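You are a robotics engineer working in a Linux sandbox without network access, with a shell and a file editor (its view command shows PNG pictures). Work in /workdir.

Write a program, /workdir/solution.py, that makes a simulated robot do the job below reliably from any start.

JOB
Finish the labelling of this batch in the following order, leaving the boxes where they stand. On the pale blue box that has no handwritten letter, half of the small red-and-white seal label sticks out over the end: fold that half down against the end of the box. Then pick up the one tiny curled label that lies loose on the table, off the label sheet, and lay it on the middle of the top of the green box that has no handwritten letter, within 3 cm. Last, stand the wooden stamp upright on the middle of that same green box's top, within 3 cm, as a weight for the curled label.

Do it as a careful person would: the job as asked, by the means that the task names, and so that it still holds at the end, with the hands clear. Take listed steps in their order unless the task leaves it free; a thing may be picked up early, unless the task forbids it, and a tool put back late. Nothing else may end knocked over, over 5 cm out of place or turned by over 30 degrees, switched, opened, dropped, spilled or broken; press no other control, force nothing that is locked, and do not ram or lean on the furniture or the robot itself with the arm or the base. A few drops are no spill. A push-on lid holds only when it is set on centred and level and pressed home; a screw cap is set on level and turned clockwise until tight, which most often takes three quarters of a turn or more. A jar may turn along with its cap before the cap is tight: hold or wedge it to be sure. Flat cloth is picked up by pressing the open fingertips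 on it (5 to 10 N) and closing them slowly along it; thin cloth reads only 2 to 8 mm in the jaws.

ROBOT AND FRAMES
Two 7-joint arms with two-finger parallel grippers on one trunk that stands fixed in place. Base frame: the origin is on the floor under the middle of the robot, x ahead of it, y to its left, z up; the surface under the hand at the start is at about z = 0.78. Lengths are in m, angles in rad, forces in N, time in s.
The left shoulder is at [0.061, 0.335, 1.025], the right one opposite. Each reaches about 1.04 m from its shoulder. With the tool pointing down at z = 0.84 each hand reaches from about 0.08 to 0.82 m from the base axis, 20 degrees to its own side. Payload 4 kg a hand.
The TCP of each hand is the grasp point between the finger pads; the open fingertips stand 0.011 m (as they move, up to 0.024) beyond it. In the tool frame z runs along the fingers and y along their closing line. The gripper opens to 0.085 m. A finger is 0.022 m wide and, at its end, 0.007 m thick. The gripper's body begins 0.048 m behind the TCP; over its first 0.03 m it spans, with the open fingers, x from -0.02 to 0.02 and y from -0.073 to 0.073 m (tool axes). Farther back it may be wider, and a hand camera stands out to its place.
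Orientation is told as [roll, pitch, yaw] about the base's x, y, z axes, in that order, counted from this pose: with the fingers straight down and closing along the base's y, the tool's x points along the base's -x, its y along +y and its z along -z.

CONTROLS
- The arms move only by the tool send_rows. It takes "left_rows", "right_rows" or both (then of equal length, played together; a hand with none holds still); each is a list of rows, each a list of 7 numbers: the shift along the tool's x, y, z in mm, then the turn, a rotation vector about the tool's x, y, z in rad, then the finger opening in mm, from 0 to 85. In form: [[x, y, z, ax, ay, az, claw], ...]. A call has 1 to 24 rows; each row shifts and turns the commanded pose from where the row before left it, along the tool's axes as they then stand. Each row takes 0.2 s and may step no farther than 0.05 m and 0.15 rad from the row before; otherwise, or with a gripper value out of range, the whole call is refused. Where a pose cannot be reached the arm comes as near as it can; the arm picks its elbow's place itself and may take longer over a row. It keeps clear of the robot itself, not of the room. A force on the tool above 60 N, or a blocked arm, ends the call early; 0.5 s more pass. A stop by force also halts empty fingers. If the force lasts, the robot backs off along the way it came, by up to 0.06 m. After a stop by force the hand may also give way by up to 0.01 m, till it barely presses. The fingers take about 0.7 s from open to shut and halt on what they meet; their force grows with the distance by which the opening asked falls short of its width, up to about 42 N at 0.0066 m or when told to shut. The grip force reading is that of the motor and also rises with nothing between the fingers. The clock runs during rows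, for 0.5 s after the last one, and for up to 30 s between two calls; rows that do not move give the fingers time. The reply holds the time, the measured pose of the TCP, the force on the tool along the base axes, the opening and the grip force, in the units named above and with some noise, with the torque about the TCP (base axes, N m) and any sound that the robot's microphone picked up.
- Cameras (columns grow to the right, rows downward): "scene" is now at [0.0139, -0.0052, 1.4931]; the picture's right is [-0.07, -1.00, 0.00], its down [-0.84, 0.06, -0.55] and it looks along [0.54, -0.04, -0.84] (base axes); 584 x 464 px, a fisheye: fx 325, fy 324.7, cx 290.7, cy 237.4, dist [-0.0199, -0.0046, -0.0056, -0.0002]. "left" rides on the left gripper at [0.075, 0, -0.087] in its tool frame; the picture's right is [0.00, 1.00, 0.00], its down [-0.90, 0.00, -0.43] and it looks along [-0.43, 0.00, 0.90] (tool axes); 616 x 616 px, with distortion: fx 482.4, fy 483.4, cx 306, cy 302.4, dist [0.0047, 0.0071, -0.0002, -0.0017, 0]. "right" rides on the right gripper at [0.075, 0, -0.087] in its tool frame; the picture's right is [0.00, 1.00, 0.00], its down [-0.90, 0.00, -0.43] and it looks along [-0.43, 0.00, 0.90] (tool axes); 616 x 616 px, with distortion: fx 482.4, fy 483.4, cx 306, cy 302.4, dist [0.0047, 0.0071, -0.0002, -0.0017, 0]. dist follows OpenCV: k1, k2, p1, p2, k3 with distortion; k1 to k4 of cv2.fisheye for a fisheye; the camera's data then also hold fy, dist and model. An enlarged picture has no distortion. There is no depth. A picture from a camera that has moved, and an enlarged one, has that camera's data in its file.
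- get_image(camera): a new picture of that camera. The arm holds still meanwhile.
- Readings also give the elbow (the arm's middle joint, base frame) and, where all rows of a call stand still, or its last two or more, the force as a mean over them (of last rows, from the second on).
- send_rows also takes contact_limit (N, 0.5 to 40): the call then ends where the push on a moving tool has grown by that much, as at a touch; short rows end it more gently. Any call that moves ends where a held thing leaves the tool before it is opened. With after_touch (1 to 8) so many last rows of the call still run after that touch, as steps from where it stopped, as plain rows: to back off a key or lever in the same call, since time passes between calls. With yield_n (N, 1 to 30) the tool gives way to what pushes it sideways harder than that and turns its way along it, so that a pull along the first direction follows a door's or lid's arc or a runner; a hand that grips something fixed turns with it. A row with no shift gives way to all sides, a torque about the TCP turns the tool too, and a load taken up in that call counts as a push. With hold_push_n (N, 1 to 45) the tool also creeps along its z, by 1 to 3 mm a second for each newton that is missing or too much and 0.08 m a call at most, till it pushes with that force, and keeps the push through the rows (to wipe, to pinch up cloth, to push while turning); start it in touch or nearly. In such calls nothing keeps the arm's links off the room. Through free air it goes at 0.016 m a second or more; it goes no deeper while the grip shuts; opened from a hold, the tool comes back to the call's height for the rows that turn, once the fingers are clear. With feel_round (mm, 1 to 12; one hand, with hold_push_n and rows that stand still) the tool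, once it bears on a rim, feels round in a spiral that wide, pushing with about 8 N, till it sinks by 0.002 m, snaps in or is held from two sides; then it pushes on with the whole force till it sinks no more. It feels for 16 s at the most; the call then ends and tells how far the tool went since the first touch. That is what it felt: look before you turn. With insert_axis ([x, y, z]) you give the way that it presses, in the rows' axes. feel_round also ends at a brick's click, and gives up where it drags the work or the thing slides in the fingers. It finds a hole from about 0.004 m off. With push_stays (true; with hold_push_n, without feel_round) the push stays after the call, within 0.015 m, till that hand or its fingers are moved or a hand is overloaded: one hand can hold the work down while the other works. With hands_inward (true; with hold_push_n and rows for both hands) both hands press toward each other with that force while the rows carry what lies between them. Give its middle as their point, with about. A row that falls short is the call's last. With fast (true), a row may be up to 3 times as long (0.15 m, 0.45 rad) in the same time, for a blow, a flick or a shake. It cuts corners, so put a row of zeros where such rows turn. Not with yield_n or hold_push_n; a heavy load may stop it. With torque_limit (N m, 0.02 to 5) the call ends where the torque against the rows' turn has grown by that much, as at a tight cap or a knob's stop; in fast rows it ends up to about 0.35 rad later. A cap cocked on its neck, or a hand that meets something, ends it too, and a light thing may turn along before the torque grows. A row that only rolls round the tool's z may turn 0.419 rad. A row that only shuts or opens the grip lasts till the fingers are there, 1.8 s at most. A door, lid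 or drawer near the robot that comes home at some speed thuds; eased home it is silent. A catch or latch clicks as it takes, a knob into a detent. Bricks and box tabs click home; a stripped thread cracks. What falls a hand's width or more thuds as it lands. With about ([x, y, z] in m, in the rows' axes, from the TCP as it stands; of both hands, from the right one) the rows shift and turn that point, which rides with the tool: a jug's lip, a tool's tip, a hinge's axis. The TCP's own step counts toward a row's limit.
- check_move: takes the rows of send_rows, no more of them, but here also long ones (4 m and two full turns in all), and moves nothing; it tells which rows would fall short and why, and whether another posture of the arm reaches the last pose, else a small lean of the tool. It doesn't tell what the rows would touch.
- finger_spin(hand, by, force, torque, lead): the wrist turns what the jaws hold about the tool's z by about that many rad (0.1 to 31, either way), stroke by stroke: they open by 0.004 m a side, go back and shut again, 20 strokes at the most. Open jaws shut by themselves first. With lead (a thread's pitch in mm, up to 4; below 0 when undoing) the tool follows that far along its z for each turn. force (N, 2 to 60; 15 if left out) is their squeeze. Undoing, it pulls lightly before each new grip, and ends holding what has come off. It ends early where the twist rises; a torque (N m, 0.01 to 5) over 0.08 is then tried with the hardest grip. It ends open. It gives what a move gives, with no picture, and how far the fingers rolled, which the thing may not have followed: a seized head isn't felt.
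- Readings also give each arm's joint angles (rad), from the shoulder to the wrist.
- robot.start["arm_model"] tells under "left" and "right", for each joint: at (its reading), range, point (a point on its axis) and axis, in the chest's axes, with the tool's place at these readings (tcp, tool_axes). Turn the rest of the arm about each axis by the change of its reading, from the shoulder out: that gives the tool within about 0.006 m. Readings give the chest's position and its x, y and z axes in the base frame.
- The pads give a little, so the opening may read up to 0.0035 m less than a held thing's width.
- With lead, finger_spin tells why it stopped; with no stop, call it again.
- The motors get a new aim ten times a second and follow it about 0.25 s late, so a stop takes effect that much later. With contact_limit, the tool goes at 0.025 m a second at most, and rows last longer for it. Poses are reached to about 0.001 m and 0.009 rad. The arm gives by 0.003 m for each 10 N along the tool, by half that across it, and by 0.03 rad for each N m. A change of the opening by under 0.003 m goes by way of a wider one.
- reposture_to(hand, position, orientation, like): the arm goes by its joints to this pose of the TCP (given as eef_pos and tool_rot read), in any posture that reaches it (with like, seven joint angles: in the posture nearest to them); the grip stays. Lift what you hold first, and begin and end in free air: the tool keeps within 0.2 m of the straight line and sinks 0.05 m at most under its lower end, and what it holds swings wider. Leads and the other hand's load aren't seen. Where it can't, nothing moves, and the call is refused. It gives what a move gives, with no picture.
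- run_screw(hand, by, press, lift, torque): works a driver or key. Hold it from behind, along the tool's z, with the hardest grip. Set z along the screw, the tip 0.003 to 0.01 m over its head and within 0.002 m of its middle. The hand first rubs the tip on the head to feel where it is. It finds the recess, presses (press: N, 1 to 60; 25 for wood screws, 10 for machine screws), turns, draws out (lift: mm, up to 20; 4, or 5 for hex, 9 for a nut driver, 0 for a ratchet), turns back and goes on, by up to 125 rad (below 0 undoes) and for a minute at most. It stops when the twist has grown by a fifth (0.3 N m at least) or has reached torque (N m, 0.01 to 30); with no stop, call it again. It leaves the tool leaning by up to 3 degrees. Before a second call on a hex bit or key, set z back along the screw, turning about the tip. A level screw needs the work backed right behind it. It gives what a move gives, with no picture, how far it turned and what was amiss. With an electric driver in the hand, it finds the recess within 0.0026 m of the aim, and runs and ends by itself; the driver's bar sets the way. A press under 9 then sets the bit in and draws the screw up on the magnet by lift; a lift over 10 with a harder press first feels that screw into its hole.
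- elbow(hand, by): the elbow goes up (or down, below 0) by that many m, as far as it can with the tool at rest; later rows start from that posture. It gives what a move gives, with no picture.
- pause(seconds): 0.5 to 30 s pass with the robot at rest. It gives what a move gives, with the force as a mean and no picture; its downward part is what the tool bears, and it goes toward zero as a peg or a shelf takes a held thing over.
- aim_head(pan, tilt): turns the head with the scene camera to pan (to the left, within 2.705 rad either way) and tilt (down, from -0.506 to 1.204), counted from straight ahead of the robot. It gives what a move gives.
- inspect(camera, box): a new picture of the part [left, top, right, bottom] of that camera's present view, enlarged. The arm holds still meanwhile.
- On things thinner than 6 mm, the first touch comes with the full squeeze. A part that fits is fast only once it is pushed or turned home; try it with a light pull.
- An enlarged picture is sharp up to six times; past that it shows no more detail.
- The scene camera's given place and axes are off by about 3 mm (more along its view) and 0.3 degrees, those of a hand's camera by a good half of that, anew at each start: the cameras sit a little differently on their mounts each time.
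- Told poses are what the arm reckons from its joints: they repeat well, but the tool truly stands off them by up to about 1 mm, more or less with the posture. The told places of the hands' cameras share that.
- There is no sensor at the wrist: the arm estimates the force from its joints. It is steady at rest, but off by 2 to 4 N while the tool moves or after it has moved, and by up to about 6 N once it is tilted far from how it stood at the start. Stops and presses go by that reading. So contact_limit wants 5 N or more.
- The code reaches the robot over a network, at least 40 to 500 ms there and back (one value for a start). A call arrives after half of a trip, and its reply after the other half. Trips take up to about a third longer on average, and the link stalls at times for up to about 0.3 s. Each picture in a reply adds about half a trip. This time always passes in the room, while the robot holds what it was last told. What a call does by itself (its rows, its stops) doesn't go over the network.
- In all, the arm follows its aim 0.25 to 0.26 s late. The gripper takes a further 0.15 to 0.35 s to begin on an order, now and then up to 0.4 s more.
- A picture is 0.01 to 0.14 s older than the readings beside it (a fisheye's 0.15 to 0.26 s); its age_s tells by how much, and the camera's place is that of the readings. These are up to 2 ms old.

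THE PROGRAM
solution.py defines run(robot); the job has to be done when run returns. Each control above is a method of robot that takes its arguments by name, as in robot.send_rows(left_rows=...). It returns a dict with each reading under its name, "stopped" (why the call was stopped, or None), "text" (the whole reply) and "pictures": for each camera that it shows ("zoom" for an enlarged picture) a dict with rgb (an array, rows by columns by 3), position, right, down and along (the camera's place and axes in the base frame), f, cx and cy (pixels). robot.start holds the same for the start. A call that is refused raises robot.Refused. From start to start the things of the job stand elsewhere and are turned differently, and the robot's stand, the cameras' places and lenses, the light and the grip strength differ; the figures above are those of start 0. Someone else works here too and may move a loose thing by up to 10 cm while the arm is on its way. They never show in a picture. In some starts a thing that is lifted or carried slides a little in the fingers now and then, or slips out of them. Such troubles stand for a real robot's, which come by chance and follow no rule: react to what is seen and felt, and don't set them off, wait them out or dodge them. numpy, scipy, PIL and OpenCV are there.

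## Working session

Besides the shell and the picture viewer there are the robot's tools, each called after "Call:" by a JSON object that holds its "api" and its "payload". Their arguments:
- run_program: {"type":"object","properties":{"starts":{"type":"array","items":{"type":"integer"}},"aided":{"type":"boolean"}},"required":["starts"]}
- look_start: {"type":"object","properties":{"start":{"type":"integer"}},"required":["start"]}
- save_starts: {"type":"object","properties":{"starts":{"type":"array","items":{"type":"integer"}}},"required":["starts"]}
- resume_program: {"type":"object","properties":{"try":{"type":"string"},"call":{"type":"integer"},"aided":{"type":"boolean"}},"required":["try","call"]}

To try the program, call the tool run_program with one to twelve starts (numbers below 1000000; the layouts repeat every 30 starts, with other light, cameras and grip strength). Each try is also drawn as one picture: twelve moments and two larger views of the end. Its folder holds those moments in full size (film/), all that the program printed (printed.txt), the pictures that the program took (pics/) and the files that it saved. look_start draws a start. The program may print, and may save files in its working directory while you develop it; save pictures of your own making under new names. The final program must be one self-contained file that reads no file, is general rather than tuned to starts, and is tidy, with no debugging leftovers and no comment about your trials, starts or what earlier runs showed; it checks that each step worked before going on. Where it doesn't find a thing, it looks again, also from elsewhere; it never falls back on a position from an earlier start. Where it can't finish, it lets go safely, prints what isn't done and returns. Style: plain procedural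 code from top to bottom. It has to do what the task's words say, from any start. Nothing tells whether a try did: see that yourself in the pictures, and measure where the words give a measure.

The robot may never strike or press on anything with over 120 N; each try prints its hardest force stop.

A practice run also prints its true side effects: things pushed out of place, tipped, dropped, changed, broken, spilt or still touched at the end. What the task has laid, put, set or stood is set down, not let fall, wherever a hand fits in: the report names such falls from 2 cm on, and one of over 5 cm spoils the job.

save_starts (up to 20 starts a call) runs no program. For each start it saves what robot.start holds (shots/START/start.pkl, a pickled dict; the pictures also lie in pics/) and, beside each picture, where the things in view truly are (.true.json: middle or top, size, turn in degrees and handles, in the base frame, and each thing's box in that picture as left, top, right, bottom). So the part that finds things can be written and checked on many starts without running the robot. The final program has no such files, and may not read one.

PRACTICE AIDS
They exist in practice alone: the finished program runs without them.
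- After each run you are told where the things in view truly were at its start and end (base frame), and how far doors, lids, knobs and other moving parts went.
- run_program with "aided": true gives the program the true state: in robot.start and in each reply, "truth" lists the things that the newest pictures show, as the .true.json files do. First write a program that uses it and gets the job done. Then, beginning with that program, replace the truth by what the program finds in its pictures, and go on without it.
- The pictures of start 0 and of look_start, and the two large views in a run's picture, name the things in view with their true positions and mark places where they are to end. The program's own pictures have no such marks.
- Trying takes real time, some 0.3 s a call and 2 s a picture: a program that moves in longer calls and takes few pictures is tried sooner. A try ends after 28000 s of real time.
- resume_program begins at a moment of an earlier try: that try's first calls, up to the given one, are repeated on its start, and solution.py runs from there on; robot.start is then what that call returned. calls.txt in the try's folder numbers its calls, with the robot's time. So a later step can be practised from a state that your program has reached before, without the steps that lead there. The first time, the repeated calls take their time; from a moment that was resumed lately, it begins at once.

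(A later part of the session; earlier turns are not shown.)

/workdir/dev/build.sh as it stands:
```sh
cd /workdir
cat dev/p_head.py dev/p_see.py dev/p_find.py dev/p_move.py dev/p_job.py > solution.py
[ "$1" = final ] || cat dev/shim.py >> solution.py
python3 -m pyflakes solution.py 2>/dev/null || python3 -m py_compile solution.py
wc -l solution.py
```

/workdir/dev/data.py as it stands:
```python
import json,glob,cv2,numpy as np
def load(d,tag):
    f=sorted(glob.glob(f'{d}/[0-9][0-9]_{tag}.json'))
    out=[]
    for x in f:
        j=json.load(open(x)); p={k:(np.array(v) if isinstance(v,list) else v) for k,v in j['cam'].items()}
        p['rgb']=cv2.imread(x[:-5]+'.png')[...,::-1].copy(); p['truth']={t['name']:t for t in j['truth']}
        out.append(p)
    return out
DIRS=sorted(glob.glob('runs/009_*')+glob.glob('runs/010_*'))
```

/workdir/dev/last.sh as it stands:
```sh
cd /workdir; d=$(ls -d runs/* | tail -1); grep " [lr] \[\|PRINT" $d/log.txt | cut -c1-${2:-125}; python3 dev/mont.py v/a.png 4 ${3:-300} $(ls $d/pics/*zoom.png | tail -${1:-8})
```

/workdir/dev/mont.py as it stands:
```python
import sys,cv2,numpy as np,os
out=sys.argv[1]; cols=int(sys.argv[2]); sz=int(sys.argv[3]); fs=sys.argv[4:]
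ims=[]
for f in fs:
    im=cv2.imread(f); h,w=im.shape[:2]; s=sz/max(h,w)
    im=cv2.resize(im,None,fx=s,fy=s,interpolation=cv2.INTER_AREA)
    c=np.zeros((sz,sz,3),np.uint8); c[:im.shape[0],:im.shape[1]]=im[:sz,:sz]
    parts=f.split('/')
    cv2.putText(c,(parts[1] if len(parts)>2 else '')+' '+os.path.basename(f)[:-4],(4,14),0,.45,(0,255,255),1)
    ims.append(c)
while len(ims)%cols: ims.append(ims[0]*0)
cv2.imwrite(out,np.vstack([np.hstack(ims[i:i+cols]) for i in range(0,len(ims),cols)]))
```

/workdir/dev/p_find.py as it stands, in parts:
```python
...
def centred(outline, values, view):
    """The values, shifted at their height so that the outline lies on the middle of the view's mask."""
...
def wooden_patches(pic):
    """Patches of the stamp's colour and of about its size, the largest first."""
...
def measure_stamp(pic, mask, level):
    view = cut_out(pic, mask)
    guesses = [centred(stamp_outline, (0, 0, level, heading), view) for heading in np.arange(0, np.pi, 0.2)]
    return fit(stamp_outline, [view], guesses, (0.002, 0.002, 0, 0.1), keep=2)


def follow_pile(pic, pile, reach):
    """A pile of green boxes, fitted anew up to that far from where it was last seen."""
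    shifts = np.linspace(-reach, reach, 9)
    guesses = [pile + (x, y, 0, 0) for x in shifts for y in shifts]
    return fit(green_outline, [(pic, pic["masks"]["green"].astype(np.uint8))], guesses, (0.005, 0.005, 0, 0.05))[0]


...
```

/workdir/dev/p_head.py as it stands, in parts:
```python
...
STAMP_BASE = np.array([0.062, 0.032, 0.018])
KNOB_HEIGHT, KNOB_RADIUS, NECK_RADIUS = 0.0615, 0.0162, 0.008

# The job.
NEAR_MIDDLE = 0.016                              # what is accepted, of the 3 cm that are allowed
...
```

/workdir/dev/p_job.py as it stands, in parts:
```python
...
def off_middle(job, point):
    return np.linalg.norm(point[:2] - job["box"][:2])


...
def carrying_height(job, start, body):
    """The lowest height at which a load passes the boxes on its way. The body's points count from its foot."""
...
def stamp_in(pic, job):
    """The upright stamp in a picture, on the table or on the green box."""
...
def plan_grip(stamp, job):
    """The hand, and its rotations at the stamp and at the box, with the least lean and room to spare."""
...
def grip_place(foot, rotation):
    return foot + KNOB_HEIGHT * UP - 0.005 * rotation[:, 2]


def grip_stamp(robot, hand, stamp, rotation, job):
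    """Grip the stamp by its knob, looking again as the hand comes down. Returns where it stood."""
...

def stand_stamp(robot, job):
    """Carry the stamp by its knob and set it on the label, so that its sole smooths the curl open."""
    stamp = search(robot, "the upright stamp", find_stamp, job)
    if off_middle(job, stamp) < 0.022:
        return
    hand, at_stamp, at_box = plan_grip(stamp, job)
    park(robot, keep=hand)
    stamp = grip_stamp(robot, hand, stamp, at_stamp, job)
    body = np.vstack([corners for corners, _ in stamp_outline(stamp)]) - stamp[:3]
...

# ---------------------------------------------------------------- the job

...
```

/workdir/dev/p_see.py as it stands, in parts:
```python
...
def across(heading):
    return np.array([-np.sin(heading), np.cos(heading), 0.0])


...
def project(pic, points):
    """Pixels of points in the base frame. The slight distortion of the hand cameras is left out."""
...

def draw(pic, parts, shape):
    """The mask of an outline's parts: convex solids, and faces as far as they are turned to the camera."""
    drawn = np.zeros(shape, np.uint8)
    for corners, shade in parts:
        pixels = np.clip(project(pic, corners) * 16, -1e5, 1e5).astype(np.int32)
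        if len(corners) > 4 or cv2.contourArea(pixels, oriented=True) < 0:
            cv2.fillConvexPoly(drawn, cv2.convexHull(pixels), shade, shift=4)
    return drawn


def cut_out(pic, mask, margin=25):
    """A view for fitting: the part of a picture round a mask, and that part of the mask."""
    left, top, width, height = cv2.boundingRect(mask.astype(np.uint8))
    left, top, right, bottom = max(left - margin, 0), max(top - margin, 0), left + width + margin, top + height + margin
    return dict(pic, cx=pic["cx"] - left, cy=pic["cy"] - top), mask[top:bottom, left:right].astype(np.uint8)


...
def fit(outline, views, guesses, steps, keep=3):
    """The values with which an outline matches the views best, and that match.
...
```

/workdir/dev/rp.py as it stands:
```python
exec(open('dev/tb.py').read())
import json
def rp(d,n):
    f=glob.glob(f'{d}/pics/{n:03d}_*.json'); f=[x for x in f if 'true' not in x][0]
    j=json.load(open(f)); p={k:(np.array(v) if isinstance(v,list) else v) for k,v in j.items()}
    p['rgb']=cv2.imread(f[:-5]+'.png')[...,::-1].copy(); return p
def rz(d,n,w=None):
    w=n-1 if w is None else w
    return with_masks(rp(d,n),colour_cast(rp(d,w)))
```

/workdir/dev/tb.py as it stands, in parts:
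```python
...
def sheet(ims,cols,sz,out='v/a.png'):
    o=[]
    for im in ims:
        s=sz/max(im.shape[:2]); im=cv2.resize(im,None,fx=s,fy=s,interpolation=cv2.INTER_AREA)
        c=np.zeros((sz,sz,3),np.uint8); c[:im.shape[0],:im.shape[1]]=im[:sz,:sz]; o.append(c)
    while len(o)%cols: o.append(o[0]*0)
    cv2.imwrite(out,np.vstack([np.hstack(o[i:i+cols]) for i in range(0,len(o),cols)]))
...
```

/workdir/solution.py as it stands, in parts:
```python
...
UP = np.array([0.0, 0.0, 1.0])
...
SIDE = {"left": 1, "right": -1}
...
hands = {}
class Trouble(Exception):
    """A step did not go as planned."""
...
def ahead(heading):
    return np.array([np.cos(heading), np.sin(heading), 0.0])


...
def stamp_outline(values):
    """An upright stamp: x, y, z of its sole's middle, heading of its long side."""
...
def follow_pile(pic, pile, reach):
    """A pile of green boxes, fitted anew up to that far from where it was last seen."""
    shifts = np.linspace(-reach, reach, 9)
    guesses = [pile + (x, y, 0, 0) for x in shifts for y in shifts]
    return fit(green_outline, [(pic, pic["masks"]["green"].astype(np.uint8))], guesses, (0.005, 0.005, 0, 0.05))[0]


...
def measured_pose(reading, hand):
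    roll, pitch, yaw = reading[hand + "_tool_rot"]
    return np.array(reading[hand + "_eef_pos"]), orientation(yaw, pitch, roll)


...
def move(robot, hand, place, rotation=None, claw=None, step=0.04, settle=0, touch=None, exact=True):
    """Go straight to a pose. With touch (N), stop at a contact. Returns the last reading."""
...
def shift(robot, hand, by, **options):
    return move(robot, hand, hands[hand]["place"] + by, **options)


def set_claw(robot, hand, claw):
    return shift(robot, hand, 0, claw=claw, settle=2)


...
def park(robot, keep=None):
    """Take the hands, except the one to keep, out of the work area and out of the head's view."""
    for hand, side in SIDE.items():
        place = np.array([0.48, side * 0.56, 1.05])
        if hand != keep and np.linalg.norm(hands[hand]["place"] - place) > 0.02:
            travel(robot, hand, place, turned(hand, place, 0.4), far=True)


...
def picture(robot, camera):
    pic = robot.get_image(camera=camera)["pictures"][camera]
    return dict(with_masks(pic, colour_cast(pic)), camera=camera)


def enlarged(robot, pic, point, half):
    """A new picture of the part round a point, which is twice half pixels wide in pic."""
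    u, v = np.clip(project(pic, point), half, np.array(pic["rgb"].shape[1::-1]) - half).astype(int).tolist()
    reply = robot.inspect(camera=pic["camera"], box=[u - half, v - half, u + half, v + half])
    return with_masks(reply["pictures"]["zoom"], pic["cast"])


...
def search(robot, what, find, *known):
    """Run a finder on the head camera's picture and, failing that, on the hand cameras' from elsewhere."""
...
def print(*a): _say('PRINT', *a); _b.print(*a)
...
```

Call:
{"api": "resume_program", "payload": {"try": "022_start20405", "call": 84}}

```text
start 20405: the program ran to its end; ended at 147 s after 10 calls; force stops 0; side effects: stamp is still touched; picture: runs/026_start20405/film.png
truly, at the start (base frame, m): seal end of the loosely sealed speaker box middle [0.807, -0.321, 0.907], turned to 22.0 degrees (shut 0.0, open 90.0); curled stray label middle [0.738, 0.078, 0.78], turned 115.0 degrees; face of the half-sealed charger box top [0.716, -0.02, 0.816], turned 2.0 degrees; rubber stamp middle [0.501, -0.324, 0.819], turned -90.0 degrees; rear flap of the half-sealed charger box middle [0.713, 0.054, 0.796], turned to 0.0 degrees (shut 0.0, open 70.0); half-sealed charger box middle [0.716, -0.02, 0.798], turned 2.0 degrees; curled stray label end middle [0.744, 0.081, 0.784], turned to -64.0 degrees (shut 0.0, open 90.0); flap of the half-sealed charger box middle [0.719, -0.094, 0.797], turned to 0.0 degrees (shut 0.0, open 70.0); seal label middle [0.721, -0.096, 0.785], turned 2.0 degrees
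truly, at the end (base frame, m): curled stray label middle [0.712, -0.021, 0.816], turned 111.0 degrees; face of the half-sealed charger box top [0.713, -0.022, 0.816], turned 2.0 degrees; rubber stamp middle [0.727, -0.013, 0.874], turned -66.0 degrees; curled stray label end middle [0.714, -0.02, 0.819], turned to -121.2 degrees (shut 0.0, open 90.0); half-sealed charger box middle [0.713, -0.022, 0.798], turned 2.0 degrees; seal label middle [0.798, -0.108, 0.82], turned -83.0 degrees; flap of the sealed charger box marked c middle [0.802, -0.122, 0.832], turned to 0.0 degrees (shut 0.0, open 70.0); seal end of the sealed charger box marked b middle [0.801, -0.119, 0.816], turned to 90.3 degrees (shut 0.0, open 90.0); seal label middle [0.796, -0.119, 0.811], turned 97.0 degrees; flap of the sealed charger box marked b middle [0.798, -0.119, 0.799], turned to 0.0 degrees (shut 0.0, open 70.0); sealed charger box marked c middle [0.875, -0.113, 0.833], turned -84.0 degrees; card tray middle [0.875, -0.113, 0.831], turned -84.0 degrees; label sheet middle [0.806, 0.125, 0.78], turned -83.0 degrees; sealed charger box marked b middle [0.871, -0.11, 0.798], turned 97.0 degrees; card tray middle [0.871, -0.11, 0.796], turned -83.0 degrees; end of the label in the eighth column of the first middle [0.854, 0.098, 0.781], turned to -0.0 degrees (shut 0.0, open 90.0)
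truly, parts that move: seal end of the loosely sealed speaker box turns from 0 (shut) to 90 (open) degrees: 22 at the start, 22 to 22 on the way, 22 at the end; rear flap of the half-sealed charger box turns from 0 (shut) to 70 (open) degrees: 0 at the start, 0 to 0 on the way, 0 at the end; curled stray label end turns from 0 (shut) to 90 (open) degrees: -64 at the start, -121.2 to -64 on the way, -121.2 at the end; flap of the half-sealed charger box turns from 0 (shut) to 70 (open) degrees: 0 at the start, 0 to 0 on the way, 0 at the end; flap of the sealed charger box marked c turns from 0 (shut) to 70 (open) degrees: 0 at the start, 0 to 0 on the way, 0 at the end; flap of the sealed charger box marked b turns from 0 (shut) to 70 (open) degrees: 0 at the start, 0 to 0 on the way, 0 at the end; second strip of backing paper turns from 0 (shut) to 100 (open) degrees: -4 at the start, -4 to -4 on the way, -4 at the end; flap of the sealed speaker box marked f turns from 0 (shut) to 70 (open) degrees: -0 at the start, -0 to -0 on the way, -0 at the end
height [0.0093 0.0037 0.0003]
```

```bash
cd /workdir; d=$(ls -d runs/* | tail -1); grep " [lr] \[\|PRINT" $d/log.txt | cut -c1-110
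```

```text
1 132.6 move<_run<run r [0.7065, -0.0212, 0.8976] [0.042, -0.147, 0.145] F [0.4, -1.5, -0.3] w 0.0307 J [0.3, 
2 134.2 move<_run<run r [0.7065, -0.0212, 0.8931] [0.042, -0.145, 0.145] F [1.1, 0.0, -0.2] w 0.0307 J [0.3, 1
3 135.8 move<_run<run r [0.7102, -0.0201, 0.8916] [0.042, -0.145, 0.145] F [0.0, -1.1, -0.7] w 0.0307 J [0.3, 
4 137.3 move<_run<run r [0.7137, -0.0178, 0.8905] [0.042, -0.145, 0.147] F [0.2, 1.0, -0.7] w 0.0307 J [0.3, 1
5 138.9 move<_run<run r [0.7176, -0.0167, 0.8889] [0.042, -0.145, 0.145] F [-0.4, -0.9, 1.0] w 0.0307 J [0.3, 
6 140.5 move<_run<run r [0.7207, -0.0152, 0.8888] [0.04, -0.145, 0.145] F [0.3, -1.2, 1.9] w 0.0307 J [0.3, 1.
7 142.0 move<_run<run r [0.7243, -0.0136, 0.8874] [0.044, -0.146, 0.145] F [0.4, -0.1, 2.8] w 0.0307 J [0.3, 1
8 143.4 move<_run<run r [0.7265, -0.0126, 0.8843] [0.044, -0.146, 0.145] F [-0.9, -0.8, 1.2] w 0.0307 J [0.3, 
9 145.2 move<shift<_run r [0.7268, -0.0128, 0.8823] [0.042, -0.147, 0.145] F [-0.3, -0.6, 1.2] w 0.0307 J [0.3
PRINT height [0.0093 0.0037 0.0003]
10 146.4 move<shift<_run r [0.7261, -0.0133, 0.9018] [0.045, -0.14, 0.143] F [-1.2, -0.3, -0.6] w 0.0307 J [0.
```

```bash
cd /workdir && cat > dev/t_sweep.py <<'EOF'

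def _run(robot):
    for hand in SIDE:
        place, rotation = measured_pose(robot.start, hand)
        hands[hand] = {"place": place, "rotation": rotation, "claw": 0 if hand == 'right' else 85, "holding": hand == 'right'}
    hand = 'right'; outward = ahead(0.3783)
    goal = np.array([0.7195, -0.0163, 0.882])
    shift(robot, hand, 0.012 * UP, step=0.01)
    move(robot, hand, goal + 0.015 * UP - 0.035 * outward, step=0.01, settle=1)
    move(robot, hand, goal + 0.004 * UP - 0.035 * outward, step=0.004, touch=6)
    move(robot, hand, goal + 0.004 * UP, step=0.003, touch=8)
    shift(robot, hand, -0.012 * UP, step=0.002, touch=6)
    print('height', hands[hand]['place'] - goal)
    set_claw(robot, hand, 60)
    shift(robot, hand, 0.08 * UP)
EOF
sh dev/build.sh && cat dev/t_sweep.py >> solution.py
```

```text
1023 solution.py
```

Call:
{"api": "resume_program", "payload": {"try": "022_start20405", "call": 88}}

```text
start 20405: the program ran to its end; ended at 149 s after 7 calls; force stops 0; side effects: none; picture: runs/027_start20405/film.png
truly, at the start (base frame, m): seal end of the loosely sealed speaker box middle [0.807, -0.321, 0.907], turned to 22.0 degrees (shut 0.0, open 90.0); curled stray label middle [0.738, 0.078, 0.78], turned 115.0 degrees; face of the half-sealed charger box top [0.716, -0.02, 0.816], turned 2.0 degrees; rubber stamp middle [0.501, -0.324, 0.819], turned -90.0 degrees; rear flap of the half-sealed charger box middle [0.713, 0.054, 0.796], turned to 0.0 degrees (shut 0.0, open 70.0); half-sealed charger box middle [0.716, -0.02, 0.798], turned 2.0 degrees; curled stray label end middle [0.744, 0.081, 0.784], turned to -64.0 degrees (shut 0.0, open 90.0); flap of the half-sealed charger box middle [0.719, -0.094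, 0.797], turned to 0.0 degrees (shut 0.0, open 70.0); seal label middle [0.721, -0.096, 0.785], turned 2.0 degrees
truly, at the end (base frame, m): face of the half-sealed charger box top [0.716, -0.02, 0.816], turned 2.0 degrees; rubber stamp middle [0.721, -0.016, 0.855], turned -66.0 degrees; half-sealed charger box middle [0.716, -0.02, 0.798], turned 2.0 degrees; seal label middle [0.798, -0.108, 0.82], turned -83.0 degrees; flap of the sealed charger box marked c middle [0.802, -0.122, 0.832], turned to 0.0 degrees (shut 0.0, open 70.0); seal end of the sealed charger box marked b middle [0.801, -0.119, 0.816], turned to 90.3 degrees (shut 0.0, open 90.0); seal label middle [0.796, -0.119, 0.811], turned 97.0 degrees; flap of the sealed charger box marked b middle [0.798, -0.119, 0.799], turned to 0.0 degrees (shut 0.0, open 70.0); sealed charger box marked c middle [0.875, -0.113, 0.833], turned -84.0 degrees; card tray middle [0.875, -0.113, 0.831], turned -84.0 degrees; sealed charger box marked b middle [0.871, -0.11, 0.798], turned 97.0 degrees; end of the label in the tenth column of the first  middle [0.857, 0.071, 0.781], turned to -0.0 degrees (shut 0.0, open 90.0); label sheet middle [0.806, 0.125, 0.78], turned -83.0 degrees; flap of the sealed speaker box marked f middle [0.808, -0.231, 0.874], turned to -0.0 degrees (shut 0.0, open 70.0); end of the label in the ninth column of the first  middle [0.856, 0.084, 0.781], turned to -0.0 degrees (shut 0.0, open 90.0); label in the tenth column of the first row middle [0.866, 0.072, 0.781], turned -83.0 degrees
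truly, parts that move: seal end of the loosely sealed speaker box turns from 0 (shut) to 90 (open) degrees: 22 at the start, 22 to 22 on the way, 22 at the end; rear flap of the half-sealed charger box turns from 0 (shut) to 70 (open) degrees: 0 at the start, 0 to 0 on the way, 0 at the end; curled stray label end turns from 0 (shut) to 90 (open) degrees: -64 at the start, -64 to -64 on the way, -64 at the end; flap of the half-sealed charger box turns from 0 (shut) to 70 (open) degrees: 0 at the start, 0 to 0 on the way, 0 at the end; flap of the sealed charger box marked c turns from 0 (shut) to 70 (open) degrees: 0 at the start, 0 to 0 on the way, 0 at the end; flap of the sealed charger box marked b turns from 0 (shut) to 70 (open) degrees: 0 at the start, 0 to 0 on the way, 0 at the end; second strip of backing paper turns from 0 (shut) to 100 (open) degrees: -4 at the start, -4 to -4 on the way, -4 at the end; flap of the sealed speaker box marked f turns from 0 (shut) to 70 (open) degrees: -0 at the start, -0 to -0 on the way, -0 at the end
height [0.     0.     0.0002]
```

```bash
cd /workdir; d=$(ls -d runs/* | tail -1); grep " [lr] \[\|PRINT" $d/log.txt | cut -c1-110
```

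```text
1 137.9 move<shift<_run r [0.7181, -0.0165, 0.8931] [0.046, -0.14, 0.146] F [1.0, -0.2, -0.8] w 0.0307 J [0.3,
2 139.7 move<_run<run r [0.6866, -0.0298, 0.8959] [0.046, -0.141, 0.145] F [0.0, 0.8, -1.1] w 0.0307 J [0.2, 1
3 141.1 move<_run<run r [0.6867, -0.0298, 0.8855] [0.046, -0.141, 0.145] F [1.6, -0.7, -0.1] w 0.0307 J [0.2, 
4 144.2 move<_run<run r [0.7188, -0.0164, 0.8853] [0.046, -0.141, 0.145] F [-0.5, -0.2, 0.7] w 0.0307 J [0.3, 
5 146.2 move<shift<_run r [0.7196, -0.0165, 0.8822] [0.044, -0.145, 0.145] F [-0.5, -1.5, 1.0] w 0.0307 J [0.3
PRINT height [0.     0.     0.0002]
6 148.2 move<shift<set_claw r [0.7196, -0.0164, 0.8822] [0.044, -0.145, 0.145] F [-0.9, -1.4, 0.0] w 0.0602 J 
7 149.3 move<shift<_run r [0.7185, -0.0163, 0.9625] [0.045, -0.145, 0.146] F [0.5, 0.8, -0.4] w 0.0602 J [0.4,
```

```bash
cd /workdir && python3 - <<'EOF'
J='dev/p_job.py'
s=open(J).read()
a=s.index('def stand_stamp'); b=s.index('# ---------------------------------------------------------------- the job')
s=s[:a]+'''def press_stamp(robot, hand):
    """Lower the stamp till it bears on something. Returns the height of the hand."""
    shift(robot, hand, -0.022 * UP, step=0.002, touch=6)
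    return hands[hand]["place"][2]


def set_stamp_on_label(robot, hand, goal, outward):
    """Come down aslant on the label, which smooths it open and makes its flat half stick.

    A half that leans over props the stamp up instead. Then the sole's edge wipes it open.
    """
    move(robot, hand, goal + 0.015 * UP - 0.012 * outward, step=0.004, touch=8)
    move(robot, hand, goal + 0.002 * UP, step=0.003, touch=8)
    level = goal[2]
    for _ in range(2):
        if press_stamp(robot, hand) < level + 0.002:
            return
        shift(robot, hand, 0.008 * UP, settle=1)
        shift(robot, hand, -0.042 * outward, step=0.01, settle=1)
        level = press_stamp(robot, hand)
        shift(robot, hand, 0.004 * UP, settle=1)
        move(robot, hand, goal + (level + 0.004 - goal[2]) * UP, step=0.003, touch=8)
    press_stamp(robot, hand)


def stand_stamp(robot, job):
    """Carry the stamp by its knob and stand it on the label."""
    stamp = search(robot, "the upright stamp", find_stamp, job)
    if off_middle(job, stamp) < 0.022:
        return
    hand, at_stamp, at_box = plan_grip(stamp, job)
    park(robot, keep=hand)
    stamp = grip_stamp(robot, hand, stamp, at_stamp, job)
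    body = np.vstack([corners for corners, _ in stamp_outline(stamp)]) - stamp[:3]
    shift(robot, hand, (carrying_height(job, stamp, body) - stamp[2]) * UP, step=0.015)

    outward = ahead(job["label"][3])
    on_label = job["label"][:3] + 0.002 * outward
    over = grip_place(job["box"][:3] + on_label - 0.012 * outward, at_box)
    move(robot, hand, np.array([over[0], over[1], hands[hand]["place"][2]]), at_box, step=0.02, settle=1)
    job["box"] = follow_pile(picture(robot, hand), job["box"], 0.1)
    set_stamp_on_label(robot, hand, grip_place(job["box"][:3] + on_label, at_box), outward)
    hands[hand]["holding"] = False
    set_claw(robot, hand, 60)
    shift(robot, hand, -0.09 * at_box[:, 2], step=0.02, settle=1)

    pic = picture(robot, hand)
    job["box"] = follow_pile(pic, job["box"], 0.02)
    stamp = stamp_in(pic, job)
    if stamp is None or off_middle(job, stamp) > 0.022:
        raise Trouble("the stamp does not stand on the middle of the box")


'''+s[b:]
open(J,'w').write(s)
EOF
cat > dev/t_sweep.py <<'EOF'

def _run(robot):
    for hand in SIDE:
        place, rotation = measured_pose(robot.start, hand)
        hands[hand] = {"place": place, "rotation": rotation, "claw": 0 if hand == 'right' else 85, "holding": hand == 'right'}
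    hand = 'right'; outward = ahead(0.3783)
    goal = np.array([0.7195, -0.0163, 0.882])
    set_stamp_on_label(robot, hand, goal, outward)
    print('height', hands[hand]['place'] - goal)
    shift(robot, hand, 0.03 * UP)
    shift(robot, hand, np.array([0, -0.06, 0]))
    enlarged(robot, picture(robot, hand), np.array([.717, -.018, .8155]), 70)
EOF
sh dev/build.sh && cat dev/t_sweep.py >> solution.py
```

```text
1045 solution.py
```

Call:
{"api": "resume_program", "payload": {"try": "022_start20405", "call": 84}}

```text
start 20405: the program ran to its end; ended at 140 s after 7 calls; force stops 0; side effects: stamp is still touched; picture: runs/028_start20405/film.png
truly, at the start (base frame, m): seal end of the loosely sealed speaker box middle [0.807, -0.321, 0.907], turned to 22.0 degrees (shut 0.0, open 90.0); curled stray label middle [0.738, 0.078, 0.78], turned 115.0 degrees; face of the half-sealed charger box top [0.716, -0.02, 0.816], turned 2.0 degrees; rubber stamp middle [0.501, -0.324, 0.819], turned -90.0 degrees; rear flap of the half-sealed charger box middle [0.713, 0.054, 0.796], turned to 0.0 degrees (shut 0.0, open 70.0); half-sealed charger box middle [0.716, -0.02, 0.798], turned 2.0 degrees; curled stray label end middle [0.744, 0.081, 0.784], turned to -64.0 degrees (shut 0.0, open 90.0); flap of the half-sealed charger box middle [0.719, -0.094, 0.797], turned to 0.0 degrees (shut 0.0, open 70.0); seal label middle [0.721, -0.096, 0.785], turned 2.0 degrees
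truly, at the end (base frame, m): curled stray label middle [0.715, -0.019, 0.816], turned 112.0 degrees; face of the half-sealed charger box top [0.716, -0.02, 0.816], turned 2.0 degrees; rubber stamp middle [0.721, -0.075, 0.884], turned -66.0 degrees; curled stray label end middle [0.723, -0.016, 0.816], turned to 0.3 degrees (shut 0.0, open 90.0); flap of the half-sealed charger box middle [0.719, -0.094, 0.797], turned to 0.0 degrees (shut 0.0, open 70.0); flap of the sealed charger box marked c middle [0.802, -0.122, 0.832], turned to 0.0 degrees (shut 0.0, open 70.0); half-sealed charger box middle [0.716, -0.02, 0.798], turned 2.0 degrees; seal end of the sealed charger box marked b middle [0.801, -0.119, 0.816], turned to 90.3 degrees (shut 0.0, open 90.0); seal label middle [0.796, -0.119, 0.811], turned 97.0 degrees; flap of the sealed charger box marked b middle [0.798, -0.119, 0.799], turned to 0.0 degrees (shut 0.0, open 70.0); sealed charger box marked c middle [0.875, -0.113, 0.833], turned -84.0 degrees; flap of the sealed speaker box marked f middle [0.808, -0.231, 0.874], turned to -0.0 degrees (shut 0.0, open 70.0); sealed charger box marked b middle [0.871, -0.11, 0.798], turned 97.0 degrees; card tray middle [0.871, -0.11, 0.796], turned -83.0 degrees; flap of the sealed speaker box marked d middle [0.809, -0.23, 0.812], turned to 0.0 degrees (shut 0.0, open 70.0); sealed speaker box marked f middle [0.873, -0.226, 0.872], turned -86.0 degrees
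truly, parts that move: seal end of the loosely sealed speaker box turns from 0 (shut) to 90 (open) degrees: 22 at the start, 22 to 22 on the way, 22 at the end; rear flap of the half-sealed charger box turns from 0 (shut) to 70 (open) degrees: 0 at the start, 0 to 0 on the way, 0 at the end; curled stray label end turns from 0 (shut) to 90 (open) degrees: -64 at the start, -64 to 0.3 on the way, 0.3 at the end; flap of the half-sealed charger box turns from 0 (shut) to 70 (open) degrees: 0 at the start, 0 to 0 on the way, 0 at the end; flap of the sealed charger box marked c turns from 0 (shut) to 70 (open) degrees: 0 at the start, 0 to 0 on the way, 0 at the end; flap of the sealed charger box marked b turns from 0 (shut) to 70 (open) degrees: 0 at the start, 0 to 0 on the way, 0 at the end; second strip of backing paper turns from 0 (shut) to 100 (open) degrees: -4 at the start, -4 to -4 on the way, -4 at the end; flap of the sealed speaker box marked f turns from 0 (shut) to 70 (open) degrees: -0 at the start, -0 to -0 on the way, -0 at the end
height [0.     0.     0.0003]
```

```bash
sh /workdir/dev/last.sh 1 110
```

```text
1 132.3 move<set_stamp_on_label<_run r [0.7083, -0.0201, 0.8969] [0.042, -0.145, 0.145] F [0.3, -2.1, -0.9] w 
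2 134.3 move<set_stamp_on_label<_run r [0.7195, -0.0156, 0.8844] [0.048, -0.141, 0.145] F [0.8, 0.2, 0.5] w 0.
3 136.3 move<shift<press_stamp r [0.7196, -0.0155, 0.8823] [0.046, -0.142, 0.145] F [0.2, -2.0, 1.0] w 0.0307 
PRINT height [0.     0.     0.0003]
4 137.2 move<shift<_run r [0.7188, -0.0163, 0.9102] [0.046, -0.14, 0.147] F [0.9, -0.6, -2.3] w 0.0307 J [0.3,
5 139.2 move<shift<_run r [0.7196, -0.0752, 0.9109] [0.046, -0.142, 0.145] F [0.5, -0.7, 0.5] w 0.0307 J [0.2,
```

Call:
{"api": "resume_program", "payload": {"try": "022_start20405", "call": 88}}

```text
start 20405: the program ran to its end; ended at 154 s after 8 calls; force stops 0; side effects: stamp tipped; picture: runs/029_start20405/film.png
truly, at the start (base frame, m): seal end of the loosely sealed speaker box middle [0.807, -0.321, 0.907], turned to 22.0 degrees (shut 0.0, open 90.0); curled stray label middle [0.738, 0.078, 0.78], turned 115.0 degrees; face of the half-sealed charger box top [0.716, -0.02, 0.816], turned 2.0 degrees; rubber stamp middle [0.501, -0.324, 0.819], turned -90.0 degrees; rear flap of the half-sealed charger box middle [0.713, 0.054, 0.796], turned to 0.0 degrees (shut 0.0, open 70.0); half-sealed charger box middle [0.716, -0.02, 0.798], turned 2.0 degrees; curled stray label end middle [0.744, 0.081, 0.784], turned to -64.0 degrees (shut 0.0, open 90.0); flap of the half-sealed charger box middle [0.719, -0.094, 0.797], turned to 0.0 degrees (shut 0.0, open 70.0); seal label middle [0.721, -0.096, 0.785], turned 2.0 degrees
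truly, at the end (base frame, m): curled stray label middle [0.675, -0.058, 0.816], turned 126.0 degrees; face of the half-sealed charger box top [0.716, -0.02, 0.816], turned 2.0 degrees; rubber stamp middle [0.567, -0.327, 0.802], turned 91.0 degrees; curled stray label end middle [0.678, -0.056, 0.82], turned to -103.9 degrees (shut 0.0, open 90.0); flap of the half-sealed charger box middle [0.719, -0.094, 0.797], turned to 0.0 degrees (shut 0.0, open 70.0); seal label middle [0.798, -0.108, 0.82], turned -83.0 degrees; flap of the sealed charger box marked c middle [0.802, -0.122, 0.832], turned to 0.0 degrees (shut 0.0, open 70.0); half-sealed charger box middle [0.716, -0.02, 0.798], turned 2.0 degrees; seal end of the sealed charger box marked b middle [0.801, -0.119, 0.816], turned to 90.3 degrees (shut 0.0, open 90.0); seal label middle [0.796, -0.119, 0.811], turned 97.0 degrees; flap of the sealed charger box marked b middle [0.798, -0.119, 0.799], turned to 0.0 degrees (shut 0.0, open 70.0); sealed charger box marked c middle [0.875, -0.113, 0.833], turned -84.0 degrees; flap of the sealed speaker box marked f middle [0.808, -0.231, 0.874], turned to -0.0 degrees (shut 0.0, open 70.0); sealed charger box marked b middle [0.871, -0.11, 0.798], turned 97.0 degrees; card tray middle [0.871, -0.11, 0.796], turned -83.0 degrees; flap of the sealed speaker box marked d middle [0.809, -0.23, 0.812], turned to 0.0 degrees (shut 0.0, open 70.0)
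truly, parts that move: seal end of the loosely sealed speaker box turns from 0 (shut) to 90 (open) degrees: 22 at the start, 22 to 22 on the way, 22 at the end; rear flap of the half-sealed charger box turns from 0 (shut) to 70 (open) degrees: 0 at the start, 0 to 0 on the way, 0 at the end; curled stray label end turns from 0 (shut) to 90 (open) degrees: -64 at the start, -103.9 to -64 on the way, -103.9 at the end; flap of the half-sealed charger box turns from 0 (shut) to 70 (open) degrees: 0 at the start, 0 to 0 on the way, 0 at the end; flap of the sealed charger box marked c turns from 0 (shut) to 70 (open) degrees: 0 at the start, 0 to 0 on the way, 0 at the end; flap of the sealed speaker box marked f turns from 0 (shut) to 70 (open) degrees: -0 at the start, -0 to -0 on the way, -0 at the end; flap of the sealed charger box marked b turns from 0 (shut) to 70 (open) degrees: 0 at the start, 0 to 0 on the way, 0 at the end; flap of the sealed speaker box marked d turns from 0 (shut) to 70 (open) degrees: 0 at the start, 0 to 0 on the way, 0 at the end
height [ 0.    0.   -0.02]
```

```bash
sh /workdir/dev/last.sh 1 110
```

```text
1 141.0 move<set_stamp_on_label<_run r [0.6744, -0.0781, 0.8872] [0.044, -0.142, -0.047] F [1.7, -0.7, 0.5] w 
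2 145.2 move<set_stamp_on_label<_run r [0.7098, -0.0215, 0.8966] [0.044, -0.142, -0.047] F [-0.5, -0.5, 0.7] w
3 147.1 move<set_stamp_on_label<_run r [0.7207, -0.0176, 0.8847] [0.044, -0.142, -0.047] F [-1.0, -0.1, 0.6] w
4 150.3 move<shift<press_stamp r [0.7202, -0.0176, 0.8626] [0.044, -0.142, -0.047] F [-0.8, -1.7, 0.3] w 0.0 J
PRINT height [ 0.    0.   -0.02]
5 151.3 move<shift<_run r [0.7199, -0.0172, 0.8928] [0.044, -0.142, -0.047] F [-1.7, -0.9, -0.5] w 0.0 J [0.3,
6 152.6 move<shift<_run r [0.7203, -0.0775, 0.8932] [0.044, -0.142, -0.047] F [-0.6, 0.1, 0.7] w 0.0 J [0.2, 1
```

```bash
cd /workdir && cat dev/tb.py | head -40; python3 - <<'EOF'
import pickle
s=pickle.load(open('shots/0/start.pkl','rb'))
for j in s['arm_model']['left']['joints'] if 'joints' in s['arm_model']['left'] else s['arm_model']['left']: print(j)
print([j['range'] for j in s['arm_model']['right']['joints']])
EOF
ls runs/021_start5/pics | grep png | tail -8 | tr '\n' ' '
```

```text
import sys,time; sys.path.insert(0,'dev')
import os
exec(''.join(open('dev/'+f).read() for f in ('p_head.py','p_see.py','p_find.py') if os.path.exists('dev/'+f)))
from data import *
np.set_printoptions(suppress=True,linewidth=200,precision=3)
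def get(d,tag):
    wide={'tile':'scene'}.get(tag,tag.rstrip('z'))
    ps=load(d,tag); ws=load(d,wide)
    if not ps: return []
    c=colour_cast(ws[-1])
    return [dict(with_masks(p,c),cast=c) for p in ps]
def over(p,parts,mask=None):
    im=np.clip(p['rgb'].astype(float)*110/max(np.percentile(p['rgb'],70),1),0,255).astype(np.uint8)[...,::-1].copy()
    if mask is not None: im[mask>0]=im[mask>0]//2+np.array([127,0,127],np.uint8)
    for part,_ in parts:
        cv2.polylines(im,[cv2.convexHull((project(p,part)*16).astype(np.int32))],True,(0,255,255),1,shift=4)
    return im
def sheet(ims,cols,sz,out='v/a.png'):
    o=[]
    for im in ims:
        s=sz/max(im.shape[:2]); im=cv2.resize(im,None,fx=s,fy=s,interpolation=cv2.INTER_AREA)
        c=np.zeros((sz,sz,3),np.uint8); c[:im.shape[0],:im.shape[1]]=im[:sz,:sz]; o.append(c)
    while len(o)%cols: o.append(o[0]*0)
    cv2.imwrite(out,np.vstack([np.hstack(o[i:i+cols]) for i in range(0,len(o),cols)]))
G,L,ST='face of the half-sealed charger box','curled stray label','rubber stamp'
at
range
point
axis
slides
tcp
tool_axes
087_scene.png 090_right.png 098_left.png 101_left.png 107_right.png 110_right.png 112_right.png 114_right.png Traceback (most recent call last):
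  File "<stdin>", line 4, in <module>
KeyError: 'joints'
```

```bash
cd /workdir && python3 - <<'EOF'
import pickle,numpy as np
np.set_printoptions(suppress=True,precision=3,linewidth=200)
s=pickle.load(open('shots/0/start.pkl','rb'))
for h in ('left','right'):
    print(h,{k:np.array(v) for k,v in s['arm_model'][h].items() if k in ('range',)})
print({k:np.array(v) for k,v in s['arm_model']['left'].items() if k not in ('range',)})
EOF
cat >> dev/p_see.py <<'EOF'
EOF
python3 - <<'EOF'
S='/workdir/dev/p_see.py'; F='/workdir/dev/p_find.py'
s=open(S).read()
s=s.replace('''def draw(pic, parts, shape):''','''def fallen_outline(values):
    """A stamp that lies: x, y, z of its knob, heading from the sole to the knob, and its tilt."""
    side = np.pi / 2 if values[4] == FALLEN_TILTS[0] else 0
    tipping = Rotation.from_rotvec(values[4] * across(values[3]))
    upright = stamp_outline(np.array([0, 0, -KNOB_HEIGHT, values[3] + side]))
    return [(values[:3] + tipping.apply(corners), shade) for corners, shade in upright]


def draw(pic, parts, shape):''')
open(S,'w').write(s)
s=open(F).read()
s=s.replace('''def follow_pile(''','''def measure_fallen(pic, mask, level):
    view = cut_out(pic, mask)
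    guesses = [centred(fallen_outline, (0, 0, level + KNOB_RADIUS, heading, tilt), view)
               for heading in np.arange(0, 2 * np.pi, 0.2) for tilt in FALLEN_TILTS]
    return fit(fallen_outline, [view], guesses, (0.002, 0.002, 0, 0.1, 0), keep=4)


def follow_pile(''')
open(F,'w').write(s)
H='/workdir/dev/p_head.py'
s=open(H).read()
s=s.replace('''NECK_RADIUS = 0.0615, 0.0162, 0.008
''','''NECK_RADIUS = 0.0615, 0.0162, 0.008
FALLEN_TILTS = (1.57, 1.88)                      # of a stamp on its base's long side, and on its short side
''')
open(H,'w').write(s)
EOF
python3 - <<'EOF'
exec(open('dev/rp.py').read())
ims=[]
for d,ns in (('runs/022_start20405',(111,119,121,124)),('runs/021_start5',(90,107,110,112,114))):
    for n in ns:
        p=rz(d,n,n)
        for m in wooden_patches(p)[:1]:
            v,q=measure_fallen(p,m,.78); print(d,n,v,round(q,2),'upright',round(measure_stamp(p,m,.78)[1],2))
            im=over(p,fallen_outline(v),m); u,w=project(p,v[:3]).astype(int); ims.append(im[max(w-130,0):w+130,max(u-130,0):u+130])
sheet(ims,4,280)
EOF
```

```text
left {'range': array([[-3.054,  3.054],
       [-2.199,  2.199],
       [-3.054,  3.054],
       [ 0.035,  2.531],
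       [-3.054,  3.054],
       [-2.042,  2.042],
       [-3.054,  3.054]])}
right {'range': array([[-3.054,  3.054],
       [-2.199,  2.199],
       [-3.054,  3.054],
       [ 0.035,  2.531],
       [-3.054,  3.054],
       [-2.042,  2.042],
       [-3.054,  3.054]])}
{'at': array([ 0.224,  0.337, -0.433,  1.198,  0.138,  1.637,  2.517]), 'point': array([[ 0.06 ,  0.33 , -0.128],
       [ 0.061,  0.335,  0.   ],
       [ 0.13 ,  0.326,  0.199],
       [ 0.194,  0.306,  0.398],
       [ 0.359,  0.179,  0.412],
       [ 0.445,  0.117,  0.419],
       [ 0.445,  0.117,  0.252]]), 'axis': array([[ 0.   ,  0.   , -1.   ],
       [ 0.222,  0.975,  0.   ],
       [ 0.322, -0.073,  0.944],
       [ 0.587,  0.797, -0.138],
       [ 0.809, -0.584,  0.065],
       [ 0.586,  0.811, -0.001],
       [-0.001, -0.   , -1.   ]]), 'slides': array([False, False, False, False, False, False, False]), 'tcp': array([0.444, 0.117, 0.11 ]), 'tool_axes': array([[-1.   ,  0.001,  0.001],
       [ 0.001,  1.   , -0.   ],
       [-0.001, -0.   , -1.   ]])}
runs/022_start20405 111 [0.838 0.006 0.796 4.784 1.57 ] 0.76 upright 0.64
runs/022_start20405 119 [0.838 0.006 0.796 4.6   1.57 ] 0.74 upright 0.65
runs/022_start20405 121 [0.838 0.005 0.796 1.659 1.88 ] 0.67 upright 0.52
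runs/022_start20405 124 [0.838 0.005 0.796 4.476 1.57 ] 0.74 upright 0.65
runs/021_start5 90 [ 0.464 -0.316  0.796  3.482  1.57 ] 0.94 upright 0.77
runs/021_start5 107 [ 0.462 -0.316  0.796  3.452  1.57 ] 0.91 upright 0.66
runs/021_start5 110 [ 0.464 -0.316  0.796  3.489  1.57 ] 0.94 upright 0.76
runs/021_start5 112 [ 0.464 -0.316  0.796  3.481  1.57 ] 0.94 upright 0.78
runs/021_start5 114 [ 0.464 -0.316  0.796  3.482  1.57 ] 0.94 upright 0.77
```

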